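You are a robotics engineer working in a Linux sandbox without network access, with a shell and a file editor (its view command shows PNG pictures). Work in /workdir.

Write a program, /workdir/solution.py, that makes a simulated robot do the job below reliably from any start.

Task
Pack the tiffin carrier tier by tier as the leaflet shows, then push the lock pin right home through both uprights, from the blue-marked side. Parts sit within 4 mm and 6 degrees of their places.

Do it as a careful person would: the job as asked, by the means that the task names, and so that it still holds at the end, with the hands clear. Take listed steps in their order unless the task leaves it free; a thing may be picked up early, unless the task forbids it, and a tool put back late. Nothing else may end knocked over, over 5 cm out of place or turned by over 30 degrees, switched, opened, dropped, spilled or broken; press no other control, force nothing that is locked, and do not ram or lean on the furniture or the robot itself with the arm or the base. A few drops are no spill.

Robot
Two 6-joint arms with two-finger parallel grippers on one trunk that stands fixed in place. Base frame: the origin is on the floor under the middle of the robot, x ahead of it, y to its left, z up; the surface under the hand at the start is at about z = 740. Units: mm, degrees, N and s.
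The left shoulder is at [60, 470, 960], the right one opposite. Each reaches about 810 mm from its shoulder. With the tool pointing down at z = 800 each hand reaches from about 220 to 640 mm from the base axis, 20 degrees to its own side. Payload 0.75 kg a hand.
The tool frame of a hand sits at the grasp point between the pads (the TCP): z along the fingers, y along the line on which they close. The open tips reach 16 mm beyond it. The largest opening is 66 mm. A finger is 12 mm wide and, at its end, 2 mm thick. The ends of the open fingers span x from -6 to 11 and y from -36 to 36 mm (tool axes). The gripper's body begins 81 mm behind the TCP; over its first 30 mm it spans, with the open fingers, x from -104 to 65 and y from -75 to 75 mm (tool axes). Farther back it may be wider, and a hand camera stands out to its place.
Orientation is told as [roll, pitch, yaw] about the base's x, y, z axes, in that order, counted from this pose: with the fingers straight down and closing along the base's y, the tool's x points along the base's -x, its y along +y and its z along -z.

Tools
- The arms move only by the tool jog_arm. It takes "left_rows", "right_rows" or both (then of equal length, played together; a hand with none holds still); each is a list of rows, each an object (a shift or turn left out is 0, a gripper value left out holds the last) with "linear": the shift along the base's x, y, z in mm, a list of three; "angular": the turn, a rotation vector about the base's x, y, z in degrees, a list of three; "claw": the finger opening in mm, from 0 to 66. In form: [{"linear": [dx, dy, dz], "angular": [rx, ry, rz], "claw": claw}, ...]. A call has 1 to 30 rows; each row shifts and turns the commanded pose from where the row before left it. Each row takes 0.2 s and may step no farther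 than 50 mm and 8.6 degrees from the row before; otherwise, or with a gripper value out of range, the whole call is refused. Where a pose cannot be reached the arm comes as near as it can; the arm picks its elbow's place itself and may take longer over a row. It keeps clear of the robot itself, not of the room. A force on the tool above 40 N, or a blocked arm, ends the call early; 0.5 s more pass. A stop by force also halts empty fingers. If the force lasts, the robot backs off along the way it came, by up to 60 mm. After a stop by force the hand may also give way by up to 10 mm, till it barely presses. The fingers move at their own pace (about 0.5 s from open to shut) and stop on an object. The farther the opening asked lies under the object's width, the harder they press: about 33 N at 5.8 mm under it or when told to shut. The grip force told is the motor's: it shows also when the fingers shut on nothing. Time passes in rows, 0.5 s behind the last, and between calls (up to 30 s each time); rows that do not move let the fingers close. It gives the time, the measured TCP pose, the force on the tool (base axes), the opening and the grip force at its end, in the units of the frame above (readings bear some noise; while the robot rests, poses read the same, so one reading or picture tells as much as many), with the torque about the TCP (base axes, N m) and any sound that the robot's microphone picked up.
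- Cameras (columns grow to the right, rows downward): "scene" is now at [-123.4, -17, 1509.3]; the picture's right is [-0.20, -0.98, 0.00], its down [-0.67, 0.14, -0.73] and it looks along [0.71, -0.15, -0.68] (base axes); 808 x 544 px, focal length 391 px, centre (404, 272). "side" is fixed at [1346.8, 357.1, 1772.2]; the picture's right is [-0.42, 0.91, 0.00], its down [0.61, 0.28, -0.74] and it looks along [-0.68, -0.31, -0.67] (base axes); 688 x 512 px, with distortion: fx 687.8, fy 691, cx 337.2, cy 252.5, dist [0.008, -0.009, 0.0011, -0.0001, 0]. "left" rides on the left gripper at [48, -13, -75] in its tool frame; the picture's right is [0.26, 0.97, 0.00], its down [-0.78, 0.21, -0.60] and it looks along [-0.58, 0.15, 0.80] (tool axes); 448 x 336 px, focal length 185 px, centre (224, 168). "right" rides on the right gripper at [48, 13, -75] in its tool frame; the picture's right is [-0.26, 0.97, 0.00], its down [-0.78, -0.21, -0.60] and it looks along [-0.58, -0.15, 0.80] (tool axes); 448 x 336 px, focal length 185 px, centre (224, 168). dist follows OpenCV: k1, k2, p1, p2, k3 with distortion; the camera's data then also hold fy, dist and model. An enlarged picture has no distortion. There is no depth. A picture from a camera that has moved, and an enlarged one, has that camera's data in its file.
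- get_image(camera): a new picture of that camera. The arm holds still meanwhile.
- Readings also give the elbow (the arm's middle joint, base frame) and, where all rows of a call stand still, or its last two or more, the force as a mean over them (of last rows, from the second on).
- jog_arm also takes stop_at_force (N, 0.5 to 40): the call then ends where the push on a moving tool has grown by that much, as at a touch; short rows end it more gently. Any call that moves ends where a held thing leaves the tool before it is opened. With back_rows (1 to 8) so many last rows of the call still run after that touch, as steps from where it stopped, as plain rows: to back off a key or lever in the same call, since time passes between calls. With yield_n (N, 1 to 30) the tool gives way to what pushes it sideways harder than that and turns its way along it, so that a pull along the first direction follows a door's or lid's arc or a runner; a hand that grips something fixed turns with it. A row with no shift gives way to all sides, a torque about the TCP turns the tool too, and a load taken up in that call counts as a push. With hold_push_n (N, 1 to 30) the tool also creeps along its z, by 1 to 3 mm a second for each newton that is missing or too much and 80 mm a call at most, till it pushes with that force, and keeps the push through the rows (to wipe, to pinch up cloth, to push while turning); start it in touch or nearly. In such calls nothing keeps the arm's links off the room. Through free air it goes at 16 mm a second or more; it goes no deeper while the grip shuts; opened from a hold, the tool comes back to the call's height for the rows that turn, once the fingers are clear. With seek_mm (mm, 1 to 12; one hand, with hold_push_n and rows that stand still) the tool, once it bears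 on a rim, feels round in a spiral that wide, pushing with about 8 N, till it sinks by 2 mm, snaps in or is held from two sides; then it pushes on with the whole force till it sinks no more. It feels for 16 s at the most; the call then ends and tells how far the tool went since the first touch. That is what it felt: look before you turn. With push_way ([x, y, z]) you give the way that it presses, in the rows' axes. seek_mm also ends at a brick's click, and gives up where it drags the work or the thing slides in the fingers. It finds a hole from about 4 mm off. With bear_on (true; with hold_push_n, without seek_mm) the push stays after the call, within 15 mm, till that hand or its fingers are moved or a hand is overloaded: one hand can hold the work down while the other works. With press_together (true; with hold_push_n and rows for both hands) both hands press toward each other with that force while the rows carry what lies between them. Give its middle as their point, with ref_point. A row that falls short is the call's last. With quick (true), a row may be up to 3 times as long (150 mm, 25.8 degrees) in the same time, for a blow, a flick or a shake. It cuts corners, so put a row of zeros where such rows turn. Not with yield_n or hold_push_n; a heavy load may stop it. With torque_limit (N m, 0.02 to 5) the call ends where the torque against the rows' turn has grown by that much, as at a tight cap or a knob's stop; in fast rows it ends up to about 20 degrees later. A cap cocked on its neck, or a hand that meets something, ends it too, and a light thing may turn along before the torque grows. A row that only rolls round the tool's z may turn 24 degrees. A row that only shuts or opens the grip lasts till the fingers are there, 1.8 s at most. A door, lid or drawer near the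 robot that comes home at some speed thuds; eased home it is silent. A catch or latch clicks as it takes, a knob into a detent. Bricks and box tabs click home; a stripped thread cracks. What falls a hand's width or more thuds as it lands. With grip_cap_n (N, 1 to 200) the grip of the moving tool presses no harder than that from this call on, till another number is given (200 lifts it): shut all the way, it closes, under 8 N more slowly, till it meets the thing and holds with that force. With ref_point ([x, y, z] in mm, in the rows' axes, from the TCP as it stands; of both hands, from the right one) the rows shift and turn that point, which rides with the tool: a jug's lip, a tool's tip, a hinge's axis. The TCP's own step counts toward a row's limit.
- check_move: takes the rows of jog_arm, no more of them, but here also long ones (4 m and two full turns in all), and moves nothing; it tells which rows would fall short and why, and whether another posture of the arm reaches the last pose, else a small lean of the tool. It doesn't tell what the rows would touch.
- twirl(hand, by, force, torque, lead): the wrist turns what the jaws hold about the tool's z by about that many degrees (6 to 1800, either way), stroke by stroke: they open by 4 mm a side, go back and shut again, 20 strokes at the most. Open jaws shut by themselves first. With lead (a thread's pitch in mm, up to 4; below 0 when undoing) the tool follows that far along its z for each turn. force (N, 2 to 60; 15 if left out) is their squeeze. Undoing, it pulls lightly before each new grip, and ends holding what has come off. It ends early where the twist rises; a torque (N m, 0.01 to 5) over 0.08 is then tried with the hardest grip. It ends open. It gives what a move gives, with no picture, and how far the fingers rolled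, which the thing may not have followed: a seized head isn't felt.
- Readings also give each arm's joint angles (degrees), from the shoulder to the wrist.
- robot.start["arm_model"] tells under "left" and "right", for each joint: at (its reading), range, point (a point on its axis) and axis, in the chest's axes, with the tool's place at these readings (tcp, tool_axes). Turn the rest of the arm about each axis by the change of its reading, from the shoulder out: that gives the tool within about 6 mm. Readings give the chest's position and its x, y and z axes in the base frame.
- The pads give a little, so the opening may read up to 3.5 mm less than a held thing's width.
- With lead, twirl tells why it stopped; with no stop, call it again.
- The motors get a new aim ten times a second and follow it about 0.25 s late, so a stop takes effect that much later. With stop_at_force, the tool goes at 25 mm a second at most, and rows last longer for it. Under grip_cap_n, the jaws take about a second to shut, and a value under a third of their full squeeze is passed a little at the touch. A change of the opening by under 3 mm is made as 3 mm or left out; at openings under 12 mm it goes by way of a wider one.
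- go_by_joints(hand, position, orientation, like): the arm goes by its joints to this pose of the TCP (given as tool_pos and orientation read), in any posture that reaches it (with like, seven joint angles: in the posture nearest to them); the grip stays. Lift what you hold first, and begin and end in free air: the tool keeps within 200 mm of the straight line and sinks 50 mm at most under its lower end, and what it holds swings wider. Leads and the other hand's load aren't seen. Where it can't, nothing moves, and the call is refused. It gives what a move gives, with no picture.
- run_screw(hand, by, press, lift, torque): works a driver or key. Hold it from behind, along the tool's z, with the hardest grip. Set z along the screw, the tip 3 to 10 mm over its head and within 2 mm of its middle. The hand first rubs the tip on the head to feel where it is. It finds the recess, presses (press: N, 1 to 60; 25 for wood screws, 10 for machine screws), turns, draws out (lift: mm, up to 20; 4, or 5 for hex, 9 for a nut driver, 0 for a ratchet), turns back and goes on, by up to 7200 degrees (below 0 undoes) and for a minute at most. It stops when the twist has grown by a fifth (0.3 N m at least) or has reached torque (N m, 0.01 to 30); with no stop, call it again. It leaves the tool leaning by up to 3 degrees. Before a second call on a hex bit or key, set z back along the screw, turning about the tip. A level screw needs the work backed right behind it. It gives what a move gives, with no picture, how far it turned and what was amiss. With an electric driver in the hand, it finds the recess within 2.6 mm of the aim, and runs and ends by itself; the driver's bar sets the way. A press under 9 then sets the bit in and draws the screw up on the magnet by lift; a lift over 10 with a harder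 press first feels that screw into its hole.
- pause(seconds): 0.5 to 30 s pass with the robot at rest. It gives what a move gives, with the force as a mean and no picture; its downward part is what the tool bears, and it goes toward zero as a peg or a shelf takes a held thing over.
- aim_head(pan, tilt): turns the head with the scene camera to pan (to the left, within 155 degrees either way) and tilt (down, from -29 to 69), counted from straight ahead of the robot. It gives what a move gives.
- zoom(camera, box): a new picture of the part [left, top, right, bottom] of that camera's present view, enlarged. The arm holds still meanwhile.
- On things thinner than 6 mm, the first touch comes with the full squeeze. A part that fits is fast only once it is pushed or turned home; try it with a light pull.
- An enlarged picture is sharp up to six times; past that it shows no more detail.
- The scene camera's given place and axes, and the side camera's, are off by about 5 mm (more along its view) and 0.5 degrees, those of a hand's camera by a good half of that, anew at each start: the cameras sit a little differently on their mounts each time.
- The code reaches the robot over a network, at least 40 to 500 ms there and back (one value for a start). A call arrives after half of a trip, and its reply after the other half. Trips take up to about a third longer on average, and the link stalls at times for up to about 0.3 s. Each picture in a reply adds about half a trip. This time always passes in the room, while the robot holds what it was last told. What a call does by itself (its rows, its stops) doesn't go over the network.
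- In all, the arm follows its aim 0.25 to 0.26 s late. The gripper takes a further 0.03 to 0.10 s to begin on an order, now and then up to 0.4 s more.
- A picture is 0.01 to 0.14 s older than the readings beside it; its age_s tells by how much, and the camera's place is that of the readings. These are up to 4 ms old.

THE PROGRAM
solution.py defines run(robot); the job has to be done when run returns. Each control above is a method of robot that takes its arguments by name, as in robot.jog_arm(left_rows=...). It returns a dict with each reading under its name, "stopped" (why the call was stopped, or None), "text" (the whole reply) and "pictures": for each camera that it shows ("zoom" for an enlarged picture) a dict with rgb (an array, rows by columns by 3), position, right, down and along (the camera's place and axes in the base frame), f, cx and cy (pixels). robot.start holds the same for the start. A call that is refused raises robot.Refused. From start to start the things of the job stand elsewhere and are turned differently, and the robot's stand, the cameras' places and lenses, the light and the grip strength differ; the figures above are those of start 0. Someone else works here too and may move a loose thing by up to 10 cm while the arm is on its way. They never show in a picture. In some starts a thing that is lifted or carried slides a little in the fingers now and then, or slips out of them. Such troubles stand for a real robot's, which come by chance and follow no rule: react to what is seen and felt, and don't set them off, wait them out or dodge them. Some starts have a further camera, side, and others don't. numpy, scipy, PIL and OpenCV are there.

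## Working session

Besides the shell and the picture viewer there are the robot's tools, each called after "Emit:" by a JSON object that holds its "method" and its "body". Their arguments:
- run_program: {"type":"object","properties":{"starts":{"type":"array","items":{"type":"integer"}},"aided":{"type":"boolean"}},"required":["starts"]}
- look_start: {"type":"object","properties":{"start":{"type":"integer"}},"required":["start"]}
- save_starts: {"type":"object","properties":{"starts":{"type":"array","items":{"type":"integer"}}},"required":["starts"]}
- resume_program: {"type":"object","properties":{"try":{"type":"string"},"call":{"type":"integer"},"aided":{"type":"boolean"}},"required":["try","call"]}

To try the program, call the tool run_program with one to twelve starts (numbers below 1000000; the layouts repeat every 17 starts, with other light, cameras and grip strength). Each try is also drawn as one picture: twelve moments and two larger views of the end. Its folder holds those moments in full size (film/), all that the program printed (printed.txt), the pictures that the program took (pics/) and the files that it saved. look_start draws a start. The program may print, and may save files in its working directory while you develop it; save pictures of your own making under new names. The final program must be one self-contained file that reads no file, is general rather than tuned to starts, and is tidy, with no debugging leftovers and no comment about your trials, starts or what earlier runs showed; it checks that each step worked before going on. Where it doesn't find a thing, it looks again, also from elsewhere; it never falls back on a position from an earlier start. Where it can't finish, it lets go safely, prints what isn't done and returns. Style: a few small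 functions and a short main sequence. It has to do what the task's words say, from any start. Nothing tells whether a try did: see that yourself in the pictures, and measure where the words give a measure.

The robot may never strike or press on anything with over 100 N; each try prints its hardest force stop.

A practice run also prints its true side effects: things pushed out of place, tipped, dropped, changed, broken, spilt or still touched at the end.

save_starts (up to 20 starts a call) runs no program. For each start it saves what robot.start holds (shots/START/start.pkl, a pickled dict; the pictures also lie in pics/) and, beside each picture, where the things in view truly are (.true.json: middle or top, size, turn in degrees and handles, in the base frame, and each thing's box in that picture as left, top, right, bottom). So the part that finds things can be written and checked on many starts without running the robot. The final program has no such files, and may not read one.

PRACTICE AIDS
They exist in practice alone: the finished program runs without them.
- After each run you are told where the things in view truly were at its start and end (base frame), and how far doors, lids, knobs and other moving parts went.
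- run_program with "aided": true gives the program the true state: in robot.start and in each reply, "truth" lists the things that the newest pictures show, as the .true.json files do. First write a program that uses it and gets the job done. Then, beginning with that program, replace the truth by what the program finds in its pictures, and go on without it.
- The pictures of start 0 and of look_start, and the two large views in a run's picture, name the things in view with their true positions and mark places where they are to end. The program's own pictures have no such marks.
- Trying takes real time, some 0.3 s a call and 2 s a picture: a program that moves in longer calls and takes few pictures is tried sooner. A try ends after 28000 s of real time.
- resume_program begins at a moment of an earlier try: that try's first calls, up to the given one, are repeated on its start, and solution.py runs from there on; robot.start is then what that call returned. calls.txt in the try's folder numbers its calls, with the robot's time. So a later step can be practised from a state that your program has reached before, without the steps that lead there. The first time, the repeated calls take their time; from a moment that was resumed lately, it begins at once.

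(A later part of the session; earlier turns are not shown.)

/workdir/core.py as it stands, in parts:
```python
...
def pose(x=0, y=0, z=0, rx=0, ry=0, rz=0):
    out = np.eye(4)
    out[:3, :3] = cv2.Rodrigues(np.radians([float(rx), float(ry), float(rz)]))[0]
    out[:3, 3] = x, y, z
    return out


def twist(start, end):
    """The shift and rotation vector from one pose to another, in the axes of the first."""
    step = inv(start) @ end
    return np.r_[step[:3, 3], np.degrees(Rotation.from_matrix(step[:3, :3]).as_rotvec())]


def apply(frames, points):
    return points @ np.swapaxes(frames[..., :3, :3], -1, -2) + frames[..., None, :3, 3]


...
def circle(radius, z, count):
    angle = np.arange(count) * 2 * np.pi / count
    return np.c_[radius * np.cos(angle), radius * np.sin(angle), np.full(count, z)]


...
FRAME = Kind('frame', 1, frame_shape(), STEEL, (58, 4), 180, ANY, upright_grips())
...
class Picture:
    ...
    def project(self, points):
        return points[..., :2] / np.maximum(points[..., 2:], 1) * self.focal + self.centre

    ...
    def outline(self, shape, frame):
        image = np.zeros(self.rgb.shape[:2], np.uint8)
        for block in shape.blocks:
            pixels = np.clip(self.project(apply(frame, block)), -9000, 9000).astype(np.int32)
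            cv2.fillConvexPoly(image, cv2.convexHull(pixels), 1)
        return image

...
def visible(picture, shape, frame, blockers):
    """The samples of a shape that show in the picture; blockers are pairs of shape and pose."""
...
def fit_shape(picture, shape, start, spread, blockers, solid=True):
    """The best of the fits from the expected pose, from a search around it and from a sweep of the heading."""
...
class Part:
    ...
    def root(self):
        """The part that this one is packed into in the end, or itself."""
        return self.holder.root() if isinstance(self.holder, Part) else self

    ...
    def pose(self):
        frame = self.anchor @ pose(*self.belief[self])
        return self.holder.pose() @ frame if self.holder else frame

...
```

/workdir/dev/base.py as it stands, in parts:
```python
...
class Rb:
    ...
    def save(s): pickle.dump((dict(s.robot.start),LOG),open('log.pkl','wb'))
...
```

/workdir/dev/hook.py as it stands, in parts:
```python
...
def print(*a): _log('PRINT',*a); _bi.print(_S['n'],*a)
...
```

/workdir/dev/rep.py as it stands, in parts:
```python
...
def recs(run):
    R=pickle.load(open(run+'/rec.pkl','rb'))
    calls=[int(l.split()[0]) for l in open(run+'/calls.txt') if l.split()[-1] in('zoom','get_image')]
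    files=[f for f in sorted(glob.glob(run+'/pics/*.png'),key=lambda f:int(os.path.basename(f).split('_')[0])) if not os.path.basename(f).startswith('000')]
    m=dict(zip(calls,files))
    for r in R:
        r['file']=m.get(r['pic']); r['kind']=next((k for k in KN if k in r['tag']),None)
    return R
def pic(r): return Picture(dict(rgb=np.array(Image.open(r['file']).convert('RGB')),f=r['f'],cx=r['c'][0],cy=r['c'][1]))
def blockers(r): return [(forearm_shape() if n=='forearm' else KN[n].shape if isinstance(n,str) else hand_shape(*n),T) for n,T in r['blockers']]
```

View /tmp/m.png

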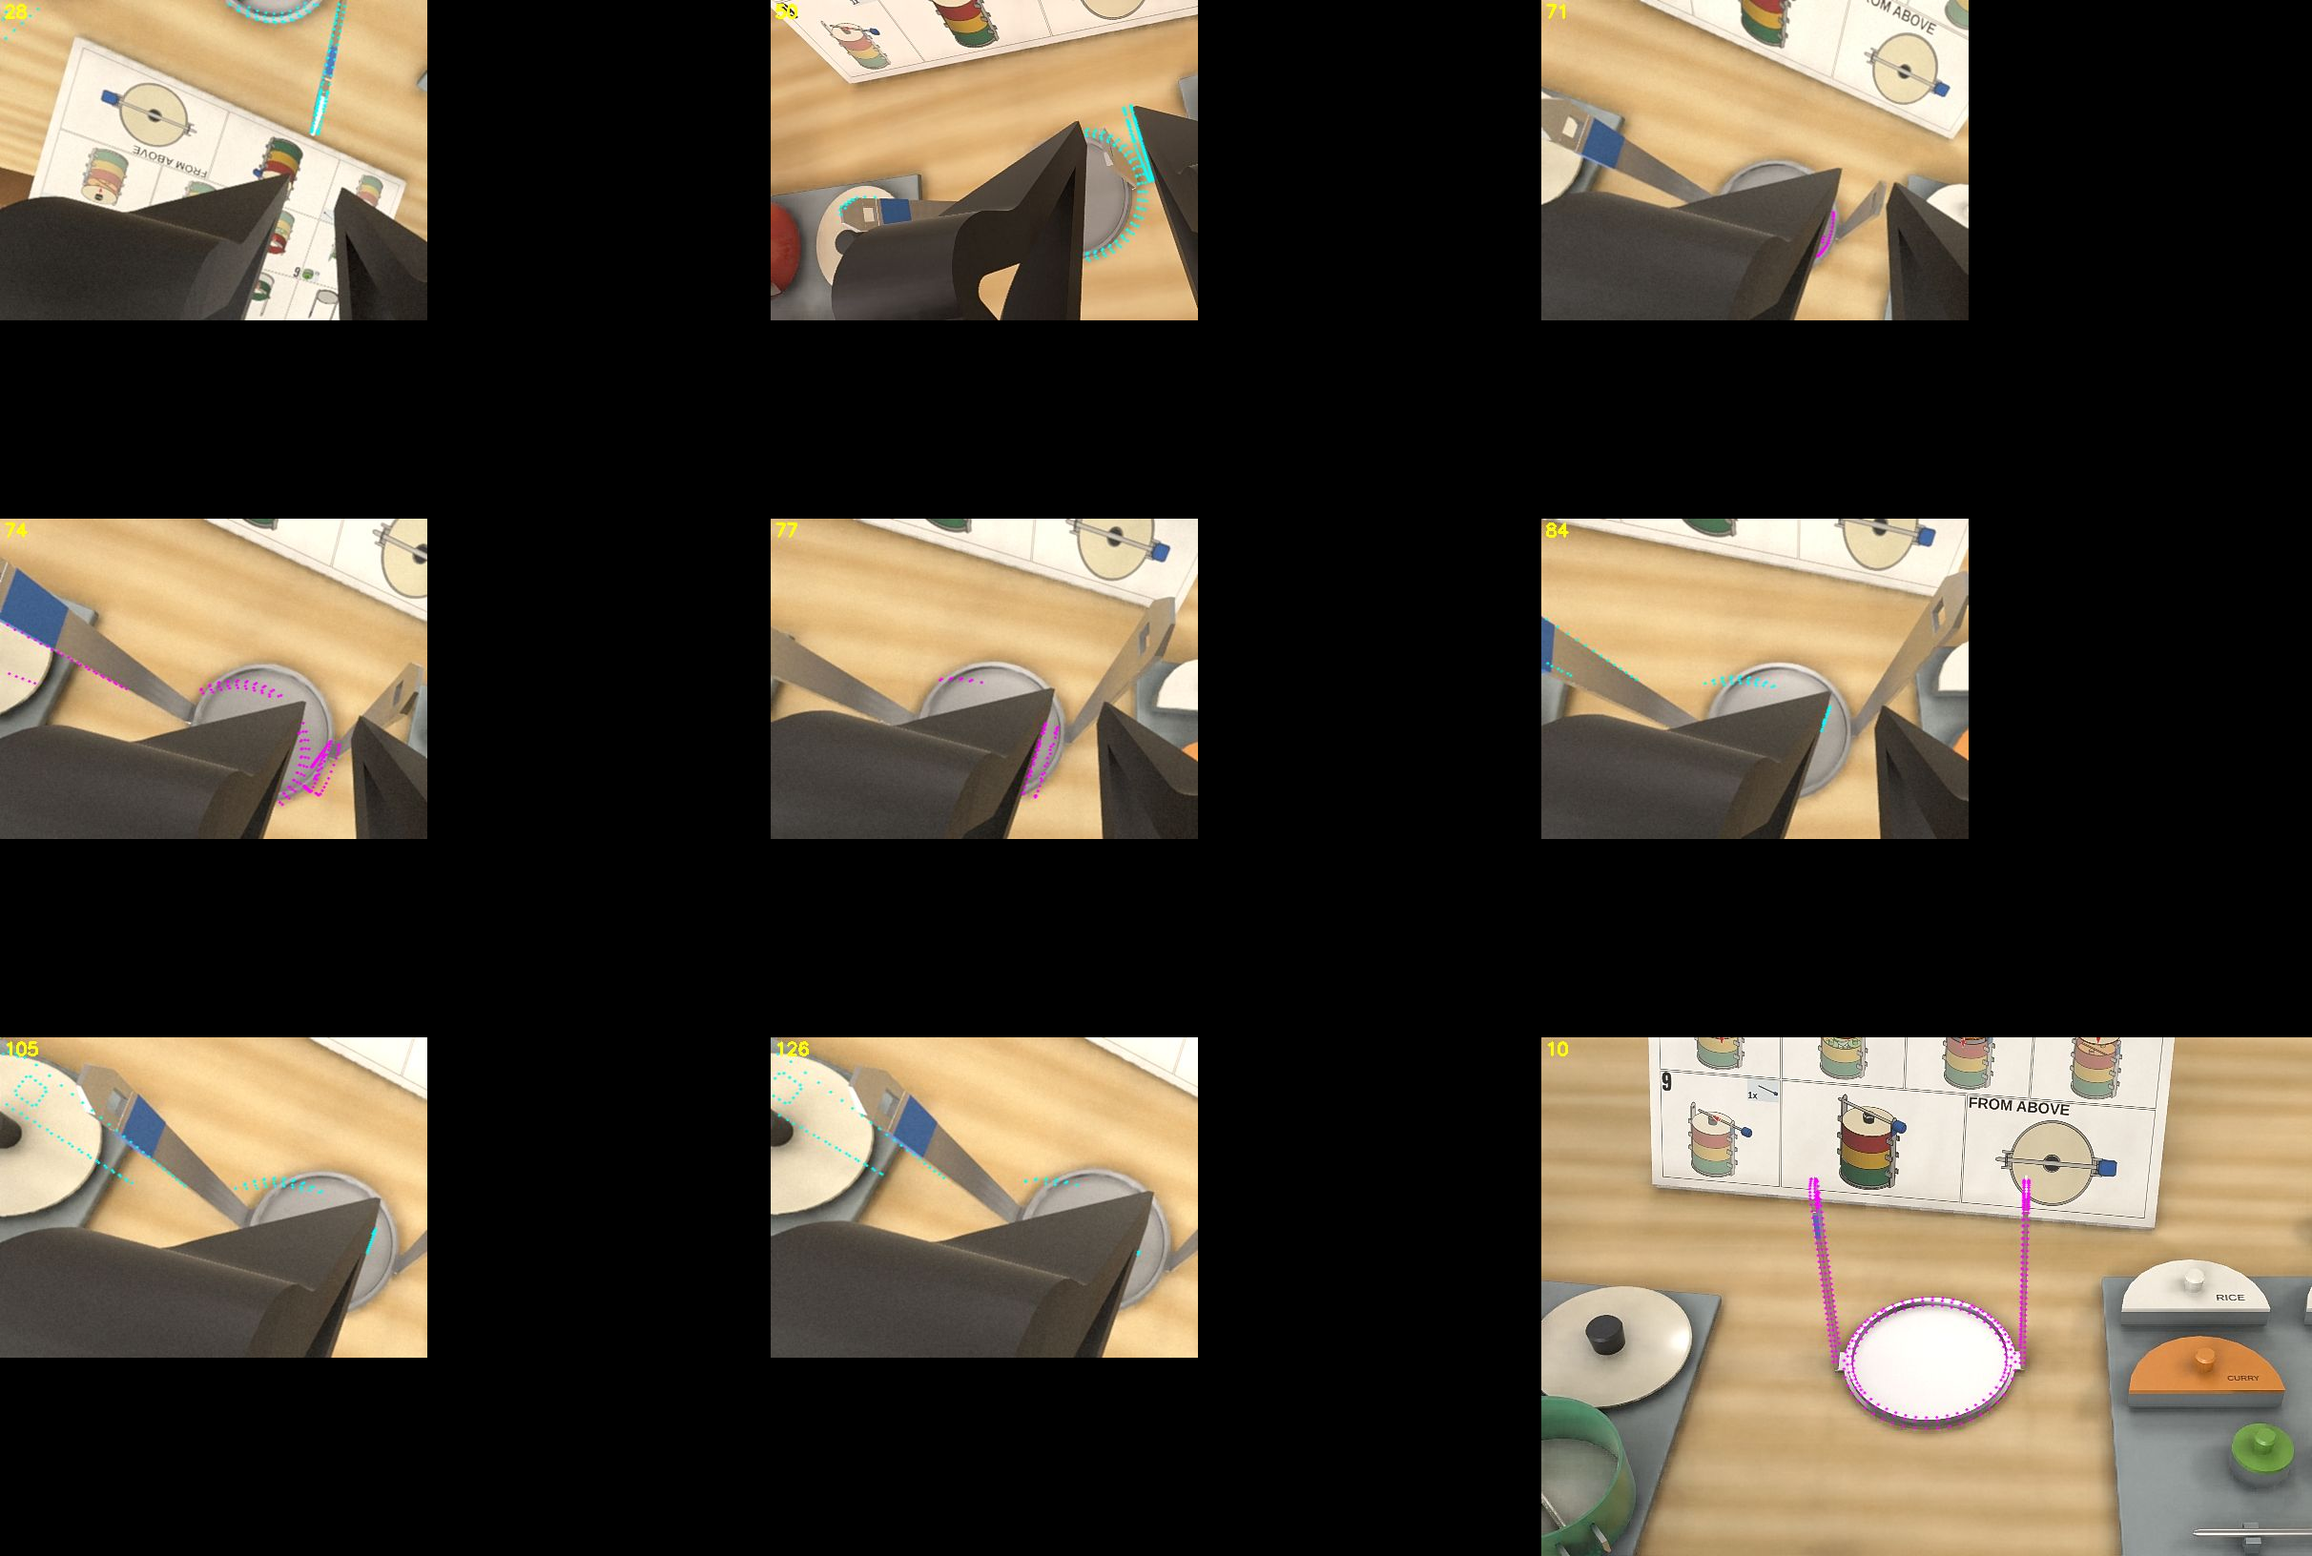

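```bash
cd /workdir && sed -n 1,260p src/b_vision.py
```

```text
# --------------------------------------------------------------------- vision

Fit = namedtuple('Fit', 'pose score count weight pull')
CHANNELS = np.float32([[1 / 3, 1 / 3, 1 / 3], [0.9, -0.9, 0], [0.45, 0.45, -0.9]]).T
RANDOM = np.random.default_rng(0)
SWEEP_CELL = 4.0
FAIR_FIT, GOOD_FIT, SURE_FIT = 0.46, 0.56, 0.68


def camera_pose(data):
    left, _, right = np.linalg.svd(np.c_[data['right'], data['down'], data['along']])
    out = pose(*data['position'])
    out[:3, :3] = left @ right
    return out


class Picture:
    """A picture with its contrast-normalised gradients. Points are given in the camera's frame."""

    def __init__(self, data):
        self.rgb = np.asarray(data['rgb'], np.float32)
        self.focal, self.centre = data['f'], np.array([data['cx'], data['cy']])
        self.size = np.array(self.rgb.shape[1::-1])
        image = cv2.GaussianBlur(self.rgb, (0, 0), 1.0) @ CHANNELS
        level = 8 * (cv2.GaussianBlur(image[..., 0], (0, 0), 5) + 0.3 * image[..., 0].mean() + 1)[..., None]
        self.gradient = cv2.Sobel(image, -1, 1, 0) / level, cv2.Sobel(image, -1, 0, 1) / level
        self.pyramid = []

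    def project(self, points):
        return points[..., :2] / np.maximum(points[..., 2:], 1) * self.focal + self.centre

    def sample(self, image, points):
        """An image of this picture's size, read where the points show; zero outside."""
        return cv2.remap(image, (self.project(points) - 0.5).astype(np.float32), None, cv2.INTER_LINEAR)

    def outline(self, shape, frame):
        image = np.zeros(self.rgb.shape[:2], np.uint8)
        for block in shape.blocks:
            pixels = np.clip(self.project(apply(frame, block)), -9000, 9000).astype(np.int32)
            cv2.fillConvexPoly(image, cv2.convexHull(pixels), 1)
        return image

    def across(self, frame, points, tangents):
        """The pixels of edge samples and the edge normals there."""
        pixels = self.project(apply(frame, points))
        along = self.project(apply(frame, points + 0.1 * tangents)) - pixels
        return pixels, along[..., ::-1] * (-1, 1) / (norm(along, axis=-1, keepdims=True) + 1e-9)

    def edge_map(self, level):
        """Edge evidence in eight directions, at the size halved so many times."""
        if not self.pyramid:
            angles = np.arange(8, dtype=np.float32) * np.pi / 8
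            slopes = np.dstack([norm(self.gradient[0] * np.cos(a) + self.gradient[1] * np.sin(a), axis=2)
                                for a in angles])
            top = slopes.max(2, keepdims=True)
            sharp = np.maximum(top - 0.9 * cv2.GaussianBlur(top, (0, 0), 2)[..., None], 0)
            evidence = (slopes / (top + 1e-6)) ** 8 * sharp ** 2 / (sharp ** 2 + 0.008 ** 2)
            for _ in range(5):
                near, far = (cv2.GaussianBlur(evidence, (0, 0), blur) for blur in (1.2, 4))
                self.pyramid.append(near - 0.6 * far)
                evidence = cv2.pyrDown(evidence)
        return self.pyramid[level]

    def evidence(self, pixels, normals, level, reach=0):
        """How well a set of samples lies on edges; with a reach, for each shift by up to so many cells."""
        edges = self.edge_map(level)
        column, row = np.moveaxis(np.clip(pixels / 2 ** level, 0, np.array(edges.shape[1::-1]) - 1).astype(int), -1, 0)
        direction = np.round(np.arctan2(normals[..., 1], normals[..., 0]) * 8 / np.pi).astype(int) % 8
        if not reach:
            return edges[row, column, direction].mean(-1)
        padded = np.pad(np.moveaxis(edges, 2, 0), ((0, 0), (reach, reach), (reach, reach)))
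        return sliding_window_view(padded, (2 * reach + 1,) * 2, (1, 2))[direction, row, column].mean(-3)

    def nearest_edges(self, pixels, normals, reach):
        """How far along each normal an edge lies, and how well it agrees (0 to 1)."""
        steps = np.arange(-int(2.5 * reach + 2), int(2.5 * reach + 2) + 1)
        slope = 0
        for aside in (-2, 0, 2):
            row = pixels + aside * normals[:, ::-1] * (1, -1) - 0.5
            grid = (row[:, None] + steps[:, None] * normals[:, None]).astype(np.float32)
            for gradient, part in zip(self.gradient, normals.T):
                slope = slope + cv2.remap(gradient, grid, None, cv2.INTER_LINEAR) * part[:, None, None] / 3
        slope = norm(slope, axis=2)
        before, here, after = slope[:, :-2], slope[:, 1:-1], slope[:, 2:]
        offset = steps[1:-1] + np.clip(0.5 * (before - after) / (before - 2 * here + after - 1e-9), -0.5, 0.5)
        weight = (here >= before) * (here > after) * here ** 2 / (here ** 2 + 0.02 ** 2)
        weight *= np.exp(-0.5 * (offset / reach) ** 2)
        best = np.arange(len(pixels)), weight.argmax(1)
        return offset[best], weight[best]


def visible(picture, shape, frame, blockers):
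    """The samples of a shape that show in the picture; blockers are pairs of shape and pose."""
    points = shape.edges(position(inv(frame)))
    seen = apply(frame, points)
    pixels = picture.project(seen)
    shown = np.flatnonzero((seen[:, 2] > 15) & (pixels > 3).all(1) & (pixels < picture.size - 3).all(1))
    for blocker, place in blockers:
        rays = seen[shown] / norm(seen[shown], axis=1, keepdims=True)
        if (norm(np.cross(rays, position(place)), axis=1) < blocker.size).any():
            shown = shown[~blocker.hides(apply(inv(place), seen[shown]), position(inv(place)))]
    return points[shown], shape.tangents[shown]


def search(picture, points, tangents, start, spread):
    """Cross-entropy search, coarse to fine, for the pose at which the samples lie on edges."""
    root = np.linalg.cholesky(spread)
    some = RANDOM.permutation(len(points))[:160]
    points, tangents = points[some], tangents[some]
    moved = picture.project(apply(start @ poses(root.T), points)) - picture.project(apply(start, points))
    coarsest = int(np.clip(np.log2(np.sqrt((moved ** 2).sum((0, 2)).mean()) / 3.5), 0, 4))
    mean, cov = np.zeros(6), np.eye(6)
    for level in np.repeat(np.arange(coarsest, -1, -1), 3):
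        normals = picture.across(start @ pose(*root @ mean), points, tangents)[1]
        tries = RANDOM.multivariate_normal(mean, cov, 600)
        score = picture.evidence(picture.project(apply(start @ poses(tries @ root.T), points)), normals, level)
        best = tries[np.argsort(0.005 * abs(score.max()) * (tries ** 2).sum(1) - score)[:30]]
        mean, cov = best.mean(0), 1.6 * np.cov(best.T) + 0.05 * cov
    return start @ pose(*root @ mean)


def sweep(picture, kind, camera, place, rest, blockers):
    """The likeliest poses of a part that rests so within 30 mm of a place: three level ones, then five tilted ones."""
    shape, resting, middle = kind.shape, kind.shape.resting(rest), apply(inv(camera), place[None])[0]
    level = int(np.clip(np.log2(SWEEP_CELL * picture.focal / middle[2]), 0, 4))
    cell = 2 ** level * middle[2] / picture.focal
    reach, step = int(30 / cell) + 1, min(8, np.degrees(9 / shape.size))
    tilts = poses([(0, 0, 0, x * step, y * step, 0) for x, y in product(range(-3, 4), repeat=2) if x * x + y * y < 11])
    votes, frames = [], []
    for angle in np.arange(0, 360 if rest else kind.turn, np.degrees(9 / shape.radius)):
        start = inv(camera) @ pose(*place, rz=angle) @ resting
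        points, tangents = visible(picture, shape, start, blockers + [(shape, start)])
        some = RANDOM.permutation(len(points))[:120]
        if len(some) >= 25:
            maps = picture.evidence(*picture.across(start @ tilts, points[some], tangents[some]), level, reach)
            for tilt, shifts in zip(tilts, maps):
                row, column = np.unravel_index(shifts.argmax(), shifts.shape)
                shifted = camera @ pose(cell * (column - reach), cell * (row - reach)) @ start @ tilt
                votes.append(shifts.max())
                frames.append(slid_to(shifted, camera, place[2] + resting[2, 3]))
    ranked = [frames[i] for i in np.argsort(votes)[::-1]]
    return (distinct((frame for frame in ranked if lean(frame) < 1), 3, shape)
            + distinct((frame for frame in ranked if lean(frame) > 1), 5, shape))


def distinct(frames, count, shape):
    """So many of the first poses that put the shape in clearly different places."""
    chosen = []
    for frame in frames:
        if all(norm(apply(frame - other, shape.corners), axis=1).max() > 0.3 * shape.size for other in chosen):
            chosen.append(frame)
        if len(chosen) == count:
            break
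    return chosen


def spin(picture, points, tangents, start, reach):
    """The pose turned about its own z, within reach, so that most samples lie on edges."""
    frames = start @ poses(np.arange(-reach, reach, 0.7)[:, None] * np.eye(6)[5])
    return frames[picture.evidence(*picture.across(frames, points, tangents), 1).argmax()]


def refine(picture, points, tangents, frame, start, spread):
    """Gauss-Newton steps towards the nearest edges. The worst confirmed shift or turn weighs in the score."""
    for reach in (3, 2.5, 2, 1.5, 1.5, 1.5):
        pixels, normals = picture.across(frame, points, tangents)
        offset, weight = picture.nearest_edges(pixels, normals, reach)
        nudged = picture.project(apply(frame @ poses(0.01 * np.eye(6)), points))
        slope = ((nudged - pixels) * normals).sum(2) / 0.01
        scale = picture.focal / apply(frame, points)[:, 2]
        trust = weight * min(0.2, 30 / len(points)) / (0.5 ** 2 + (0.15 * scale) ** 2)
        score = (weight.mean() + min(np.average(weight, weights=row ** 2 + 1e-3) for row in slope)) / 2
        fit = Fit(frame, score, len(points), slope * trust @ slope.T, slope * trust @ offset)
        frame = frame @ pose(*solve(fit.weight + inv(spread), fit.pull - solve(spread, twist(start, frame))))
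    return fit


def fit_floor(frame):
    """The spread that is left in the best of fits: most along the line of sight, where only size tells."""
    sight = np.r_[0.01 * position(inv(frame)), 0, 0, 0]
    return np.diag(np.square(np.repeat((0.25, 0.15), 3))) + np.outer(sight, sight)


def fit_shape(picture, shape, start, spread, blockers, solid=True):
    """The best of the fits from the expected pose, from a search around it and from a sweep of the heading."""
    def samples(frame):
        return visible(picture, shape, frame, blockers + [(shape, frame)] * solid)

    def better(fit, frame):
        shown = samples(frame)
        other = refine(picture, *shown, frame, start, spread) if len(shown[0]) >= 25 else fit
        return other if other.score > fit.score else fit

    best = better(Fit(start, 0, 0, None, None), start)
    if best.count and (best.score < SURE_FIT or np.trace(spread - fit_floor(start)) > 12):
        best = better(best, search(picture, *samples(start), start, spread))
    if best.count and spread[5, 5] > 9 and len(samples(best.pose)[0]):
        best = better(best, spin(picture, *samples(best.pose), best.pose, 3 * np.sqrt(spread[5, 5])))
    return best


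class TableView:
    """A picture as the table would look from straight above, with the outlines of some known parts."""

    PITCH = 3.0
    GRID = np.dstack(np.meshgrid(np.arange(190, 961, PITCH), np.arange(-690, 691, PITCH), indexing='ij'))

    def __init__(self, picture, camera, parts):
        self.picture, self.camera = picture, camera
        self.outlines = {part: picture.outline(part.shape, inv(camera) @ part.pose()) for part in parts}
        colours = self.sample(picture.rgb, 0)[(abs(self.GRID - (490, 0)) < (200, 500)).all(2)]
        colours = np.log(colours[colours.any(1)] + 8)
        warm_first = np.argsort(colours[:, 2] - colours[:, 0])
        self.wood = np.median(colours[warm_first[len(colours) // 7:len(colours) // 2]], axis=0)

    def sample(self, image, height):
        points = np.dstack([self.GRID, np.full(self.GRID.shape[:2], TABLE + height)])
        return self.picture.sample(image, apply(inv(self.camera), points))

    def covered(self, parts, height=0, margin=9):
        image = sum((self.outlines.get(part, 0) for part in parts), np.zeros(self.picture.rgb.shape[:2], np.uint8))
        return cv2.dilate(self.sample(image, height), np.ones((2 * int(margin / self.PITCH) + 1,) * 2)) > 0

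    def colours(self, height):
        red, green, blue = np.moveaxis(np.log(self.sample(self.picture.rgb, height) + 8) - self.wood, 2, 0)
        return np.dstack([(red + green + blue) / 3, red - green, blue - green])

    def coloured(self, kind, raised):
        """Points on patches of the kind's colour."""
        height, slack = kind.blob[1] + raised, COLOUR_SLACK.get(kind.colour, (0.6, 0.2, 0.25))
        like = np.exp(-0.5 * (((self.colours(height) - kind.colour) / slack) ** 2).sum(2))
        return self.blobs(like, kind.blob[0], height)

    def strange(self, kind, earlier):
        """Points on patches of any colour that stand out from their surroundings and from an earlier view."""
        now = self.colours(kind.blob[1])
        around = cv2.medianBlur(np.uint8(np.clip(50 * now + 150, 0, 255)), 41) / 50 - 3
        stands_out, changed = (np.minimum(norm((now - other) * (1, 2, 2), axis=2) / 0.6, 1) ** 2
                               for other in (around, earlier.colours(kind.blob[1])))
        return self.blobs(stands_out * changed, *kind.blob)

    def blobs(self, like, radius, height):
        """The middles of patches of about that radius outside the known parts, the likeliest first."""
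        like = like * ~self.covered(self.outlines, height, margin=3)
        near, far = (cv2.GaussianBlur(like, (0, 0), share * radius / self.PITCH) for share in (0.7, 1.3))
        score = near - far
        peaks = (score == cv2.dilate(score, np.ones((7, 7)))) & (score > 0.015) & (self.GRID[..., 0] < 800)
        for place in self.GRID[peaks][np.argsort(-score[peaks])]:
            for _ in range(3):
                weight = (like > 0.3) * (norm(self.GRID - place, axis=2) < 1.5 * radius) + 1e-9 * near
                place = np.average(self.GRID, axis=(0, 1), weights=weight)
            yield np.r_[place, TABLE + height]

    def tones(self):
        """Brightness, red over green and blue over red on the table's plane."""
        light, red, blue = np.moveaxis(cv2.medianBlur(self.colours(0).astype(np.float32), 3), 2, 0)
        return light, red, blue - red
```

```bash
cd /workdir && cat dev/rep.py | head -60; grep -n "def hand_shape" -A32 src/a_geometry.py; grep -n "def hides" -B1 -A16 src/a_geometry.py; grep -n "def upright_grips" -A16 src/a_geometry.py; sed -n '/^class Belief/,$p' src/b_vision.py
```

```text
import sys,pickle,glob,json,os; sys.path.insert(0,'/workdir')
from core import *
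import core
from PIL import Image
np.set_printoptions(precision=1,suppress=True,linewidth=200)
KN={k.name:k for k in KINDS}
def recs(run):
    R=pickle.load(open(run+'/rec.pkl','rb'))
    calls=[int(l.split()[0]) for l in open(run+'/calls.txt') if l.split()[-1] in('zoom','get_image')]
    files=[f for f in sorted(glob.glob(run+'/pics/*.png'),key=lambda f:int(os.path.basename(f).split('_')[0])) if not os.path.basename(f).startswith('000')]
    m=dict(zip(calls,files))
    for r in R:
        r['file']=m.get(r['pic']); r['kind']=next((k for k in KN if k in r['tag']),None)
    return R
def pic(r): return Picture(dict(rgb=np.array(Image.open(r['file']).convert('RGB')),f=r['f'],cx=r['c'][0],cy=r['c'][1]))
def blockers(r): return [(forearm_shape() if n=='forearm' else KN[n].shape if isinstance(n,str) else hand_shape(*n),T) for n,T in r['blockers']]
273:def hand_shape(opening, fingers_only=False):
274-    """The gripper in its tool frame; the edge samples outline the fingertips for its own camera."""
275-    shape = Shape()
276-    for side in (1, -1):
277-        front, back = (np.array([x, side * opening / 2, FINGER_Z]) for x in (5.25, -5.25))
278-        shape.line(front, front + (5.3, side * 15.1, -30), 16)
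279-        shape.line(back, back + (-10.5, side * 2.8, -30), 16)
280-        shape.line(front, back, 5)
281-        sections = ((5.5, FINGER_Z, (0, 2)), (28.5, -48, (4, 27)), (28.5, -58, (5, 27)), (20, -74, (5, 27)))
282-        shape.blocks.append([(end * x, side * (opening / 2 + y), z)
283-                             for x, z, ys in sections for y in ys for end in (1, -1)])
284-    if not fingers_only:
285-        shape.cuboid((-24, 24), (-75, 75), (-101, -73))
286-        shape.cuboid((20, 63), (-24, 24), (-98, -72))
287-        shape.cuboid((-113, -25), (-23, 23), (-140, -88))
288-        shape.cuboid((-40, 34), (-40, 40), (-235, -96))
289-    return shape.finish(pose(x=FINGER_X))
290-
291-
292-@lru_cache(maxsize=None)
293-def forearm_shape():
294-    shape = Shape()
295-    shape.cuboid((-40, 340), (-48, 48), (-48, 48))
296-    return shape.finish()
297-
298-
299-# ---------------------------------------------------------------------- parts
300-
301-# A grip is a tool pose in the part's frame, the width that the fingers close on, and how awkward it is.
302-Grip = namedtuple('Grip', 'tool width cost')
303-
304-
305-def grip_at(point, roll, tilt, depth):
162-
163:    def hides(self, points, eye):
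164-        near, far = self.heights(points) + 0.35, self.heights(eye) + 0.35
165-        with np.errstate(all='ignore'):
166-            crossing = near / (near - far)
167-        enter = np.maximum.reduceat(np.where(near > 0, np.where(far > 0, 2, crossing), 0), self.first_faces, 1)
168-        leave = np.minimum.reduceat(np.where((far > 0) & (near <= 0), crossing, 1), self.first_faces, 1)
169-        return (enter < leave).any(1)
170-
171-
172-UPRIGHT_X, UPRIGHT_TOP, HOLE_Z = 69.0, 179.0, 164.2
173-TIER_HEIGHT, FLOOR_Z, BOX_KNOB_Y = 48.0, 6.0, 25.8
174-PIN_HEAD, PIN_TIP = 13.0, 169.0
175-FINGER_X, FINGER_Z = 2.5, 16.4
176-
177-
178-def frame_shape():
179-    """The blue upright stands on the +x side."""
322:def upright_grips():
323-    """On the faces of an upright or, less firmly, on its edges."""
324-    ways = (90, 3, 0), (-90, 3, 0), (0, 18, 30), (180, 18, 30)
325-    return [Grip(grip_at((x, 0, 156), roll, tilt, 8 + abs(tilt) / 5), width, cost + (tilt / 20) ** 2)
326-            for x, (roll, width, cost), tilt in product((UPRIGHT_X, -UPRIGHT_X), ways, range(-45, 46, 15))]
327-
328-
329-def pin_grips():
330-    return [Grip(grip_at((-3, 0, 0), roll, tilt, 3.3 - abs(tilt) / 15), 24, (tilt / 15) ** 2 + (roll > 0))
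331-            for roll, tilt in product((0, 180), range(-30, 31, 10))]
332-
333-
334-def fallen_pot_grips():
335-    return [Grip(grip_at((0, 0, 11), roll + askew, tilt, 7), 42, abs(askew) / 15)
336-            for roll, askew, tilt in product((90, -90), (0, 15, -15), range(-165, 181, 15))]
337-
338-
class Belief:
    """A Kalman filter over small corrections, six numbers to a key."""

    def __init__(self):
        self.slots, self.mean, self.cov = {}, np.zeros(0), np.zeros((0, 0))

    def __getitem__(self, key):
        return self.mean[self.slots[key]]

    def reset(self, key, spread):
        if key not in self.slots:
            self.slots[key] = slice(len(self.mean), len(self.mean) + 6)
            self.mean, self.cov = np.pad(self.mean, (0, 6)), np.pad(self.cov, (0, 6))
        self.drift(key, spread, keep=0)

    def drift(self, key, spread, keep=1.0):
        slot = self.slots[key]
        self.mean[slot] *= keep
        self.cov[slot] *= keep
        self.cov[:, slot] *= keep
        self.cov[slot, slot] += np.diag(np.square(spread))

    def slope(self, predict, keys):
        """How the predicted pose changes with each number of the state."""
        middle, slope = predict(), np.zeros((6, len(self.mean)))
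        for key in set(keys):
            for i in range(self.slots[key].start, self.slots[key].stop):
                self.mean[i] += 0.01
                slope[:, i] = twist(middle, predict()) / 0.01
                self.mean[i] -= 0.01
        return slope

    def spread(self, predict, keys):
        slope = self.slope(predict, keys)
        return slope @ self.cov @ slope.T

    def update(self, predict, keys, fit):
        """Take in a fit of the predicted pose."""
        damping = inv(np.eye(6) + fit.weight @ fit_floor(fit.pose))
        weight, pull = damping @ fit.weight, damping @ fit.pull
        prior = self.mean.copy()
        for _ in range(2):
            slope = self.slope(predict, keys)
            gain = self.cov @ slope.T @ inv(np.eye(6) + weight @ slope @ self.cov @ slope.T)
            miss = slope @ (self.mean - prior) - twist(fit.pose, predict())
            self.mean = prior + gain @ (weight @ miss + pull)
        self.cov = self.cov - gain @ weight @ slope @ self.cov
        self.cov = (self.cov + self.cov.T) / 2


class Part:
    """A part that lies loose (no holder), is in a hand, or is packed on another part."""

    def __init__(self, kind, belief):
        self.kind, self.shape, self.belief = kind, kind.shape, belief
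        self.holder, self.anchor, self.known = None, np.eye(4), False
        self.fallen, self.held_width, self.moves = False, 0, 0

    def set(self, frame, spread, holder=None):
        self.holder, self.known = holder, True
        self.anchor = inv(holder.pose()) @ frame if holder else frame
        self.belief.reset(self, spread * self.kind.freedom)
        if not holder:
            self.fallen = bool(self.kind.falls and lean(frame) > FALLEN_LEAN)

    def foot(self):
        """The point under the part's origin at the height of its lowest corner."""
        return np.r_[position(self.pose())[:2], apply(self.pose(), self.shape.corners)[:, 2].min()]

    def lose(self):
        self.holder, self.known = None, False

    def loosen(self, shift, turn):
        self.belief.drift(self, np.repeat((shift, turn), 3) * self.freedom())

    def root(self):
        """The part that this one is packed into in the end, or itself."""
        return self.holder.root() if isinstance(self.holder, Part) else self

    def freedom(self):
        """A frame that stands flat on the table stays so, with all that is packed into it."""
        root = self.root()
        return self.kind.freedom * (FLAT if root.kind is FRAME and not root.holder and lean(root.pose()) < 2 else ANY)

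    def pose(self):
        frame = self.anchor @ pose(*self.belief[self])
        return self.holder.pose() @ frame if self.holder else frame

    def keys(self):
        return [self] + (self.holder.keys() if self.holder else [])
```

```bash
cd /workdir && cat > dev/g1.py <<'EOF'
import sys; sys.path.insert(0,'dev')
from rep import *
R=[r for r in recs(sys.argv[1]) if r['pic'] in map(int,sys.argv[2:]) and 'frame' in r['tag']]
out=[]
for r in R:
    p=pic(r); B=blockers(r); sh=FRAME.shape; root=np.linalg.cholesky(r['spread'])
    print(r['pic'],'sd',np.sqrt(np.diag(r['spread'])),'n0',len(visible(p,sh,r['start'],B+[(sh,r['start'])])[0]))
    F=[]
    for i in range(40):
        s=r['start']@pose(*root@np.random.randn(6)*1.6)
        f=fit_shape(p,sh,s,r['spread'],B)
        if f.count: F.append(f)
    F.sort(key=lambda f:-(f.score-.3)*np.sqrt(f.count))
    for f in F[:5]:
        d=twist(r['start'],f.pose); print('   %.2f n %d'%(f.score,f.count),d,'maha %.0f'%(d@solve(r['spread'],d)))
    im=np.ascontiguousarray(cv2.resize(p.rgb.astype(np.uint8),None,fx=2,fy=2))
    for T,c in((r['start'],(0,255,255)),(F[0].pose,(255,0,255))):
        for u in p.project(apply(T,visible(p,sh,T,B+[(sh,T)])[0])): cv2.circle(im,tuple(int(v) for v in 2*u),2,c,-1)
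    for s,T in B:
        if getattr(s,'blocks',None) is not None and len(s.blocks)==2:
            cs,_=cv2.findContours(p.outline(s,T),cv2.RETR_LIST,cv2.CHAIN_APPROX_NONE); cv2.drawContours(im,[c*2 for c in cs],-1,(0,255,0),1)
    out.append(im)
Image.fromarray(np.vstack([np.hstack(out[i:i+2]) for i in range(0,len(out),2)])).save('/tmp/m.png')
EOF
python3 dev/g1.py runs/040_start116 28 50 71 105
```

```text
28 sd [19.9 17.7 12.7  2.3  2.6  6.5] n0 160
   0.81 n 123 [-3.8  1.9 -4.6 -5.7 -1.   3.3] maha 26
   0.93 n 63 [-8.2 40.9 -7.3  4.4 -0.1  4.5] maha 6
   0.92 n 65 [ -7.4  39.9 -11.8   4.   -0.3   4.8] maha 6
   0.93 n 61 [-8.3 43.2 -7.8  5.  -0.1  4.6] maha 7
   0.91 n 62 [ -6.8  43.2 -15.9   5.3  -0.5   4.5] maha 8
50 sd [20.6 17.4 13.3  2.2  2.7  9.3] n0 262
   0.69 n 193 [ 7.8  8.6  3.4 -2.2  0.5  2.5] maha 4
   0.68 n 196 [ 7.8  8.6  3.5 -2.2  0.4  2.6] maha 4
   0.68 n 196 [ 7.8  8.7  3.4 -2.2  0.5  2.6] maha 4
   0.68 n 196 [ 7.8  8.6  3.5 -2.3  0.3  2.4] maha 4
   0.69 n 184 [ 7.9  8.5  1.6 -2.   0.5  2.4] maha 3
71 sd [18.6 16.4 13.4  2.2  2.7  2.4] n0 190
   0.69 n 208 [-7.5 -0.3 11.2 -2.3 -1.1 -0.1] maha 6
   0.68 n 220 [-7.6  0.5 12.9 -1.7 -1.7  1.3] maha 11
   0.69 n 208 [-7.4 -0.  11.3 -2.1 -1.1  0. ] maha 6
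   0.68 n 211 [-7.6  0.3 12.8 -1.8 -1.7  1.2] maha 10
   0.68 n 209 [-7.7  0.4 13.  -1.7 -1.7  1.3] maha 11
105 sd [9.5 9.9 5.2 0.7 0.7 9.1] n0 208
   0.65 n 236 [-26.6 -13.9   3.1  -1.7  -0.3  -3.6] maha 16
   0.65 n 237 [-26.5 -13.9   3.3  -1.7  -0.4  -3.5] maha 16
   0.65 n 235 [-26.5 -13.8   3.3  -1.6  -0.5  -3.4] maha 16
   0.65 n 241 [-26.1 -13.6   3.4  -1.6  -0.7  -3.5] maha 17
   0.65 n 236 [-26.4 -13.8   3.7  -1.7  -0.7  -3.4] maha 17
```

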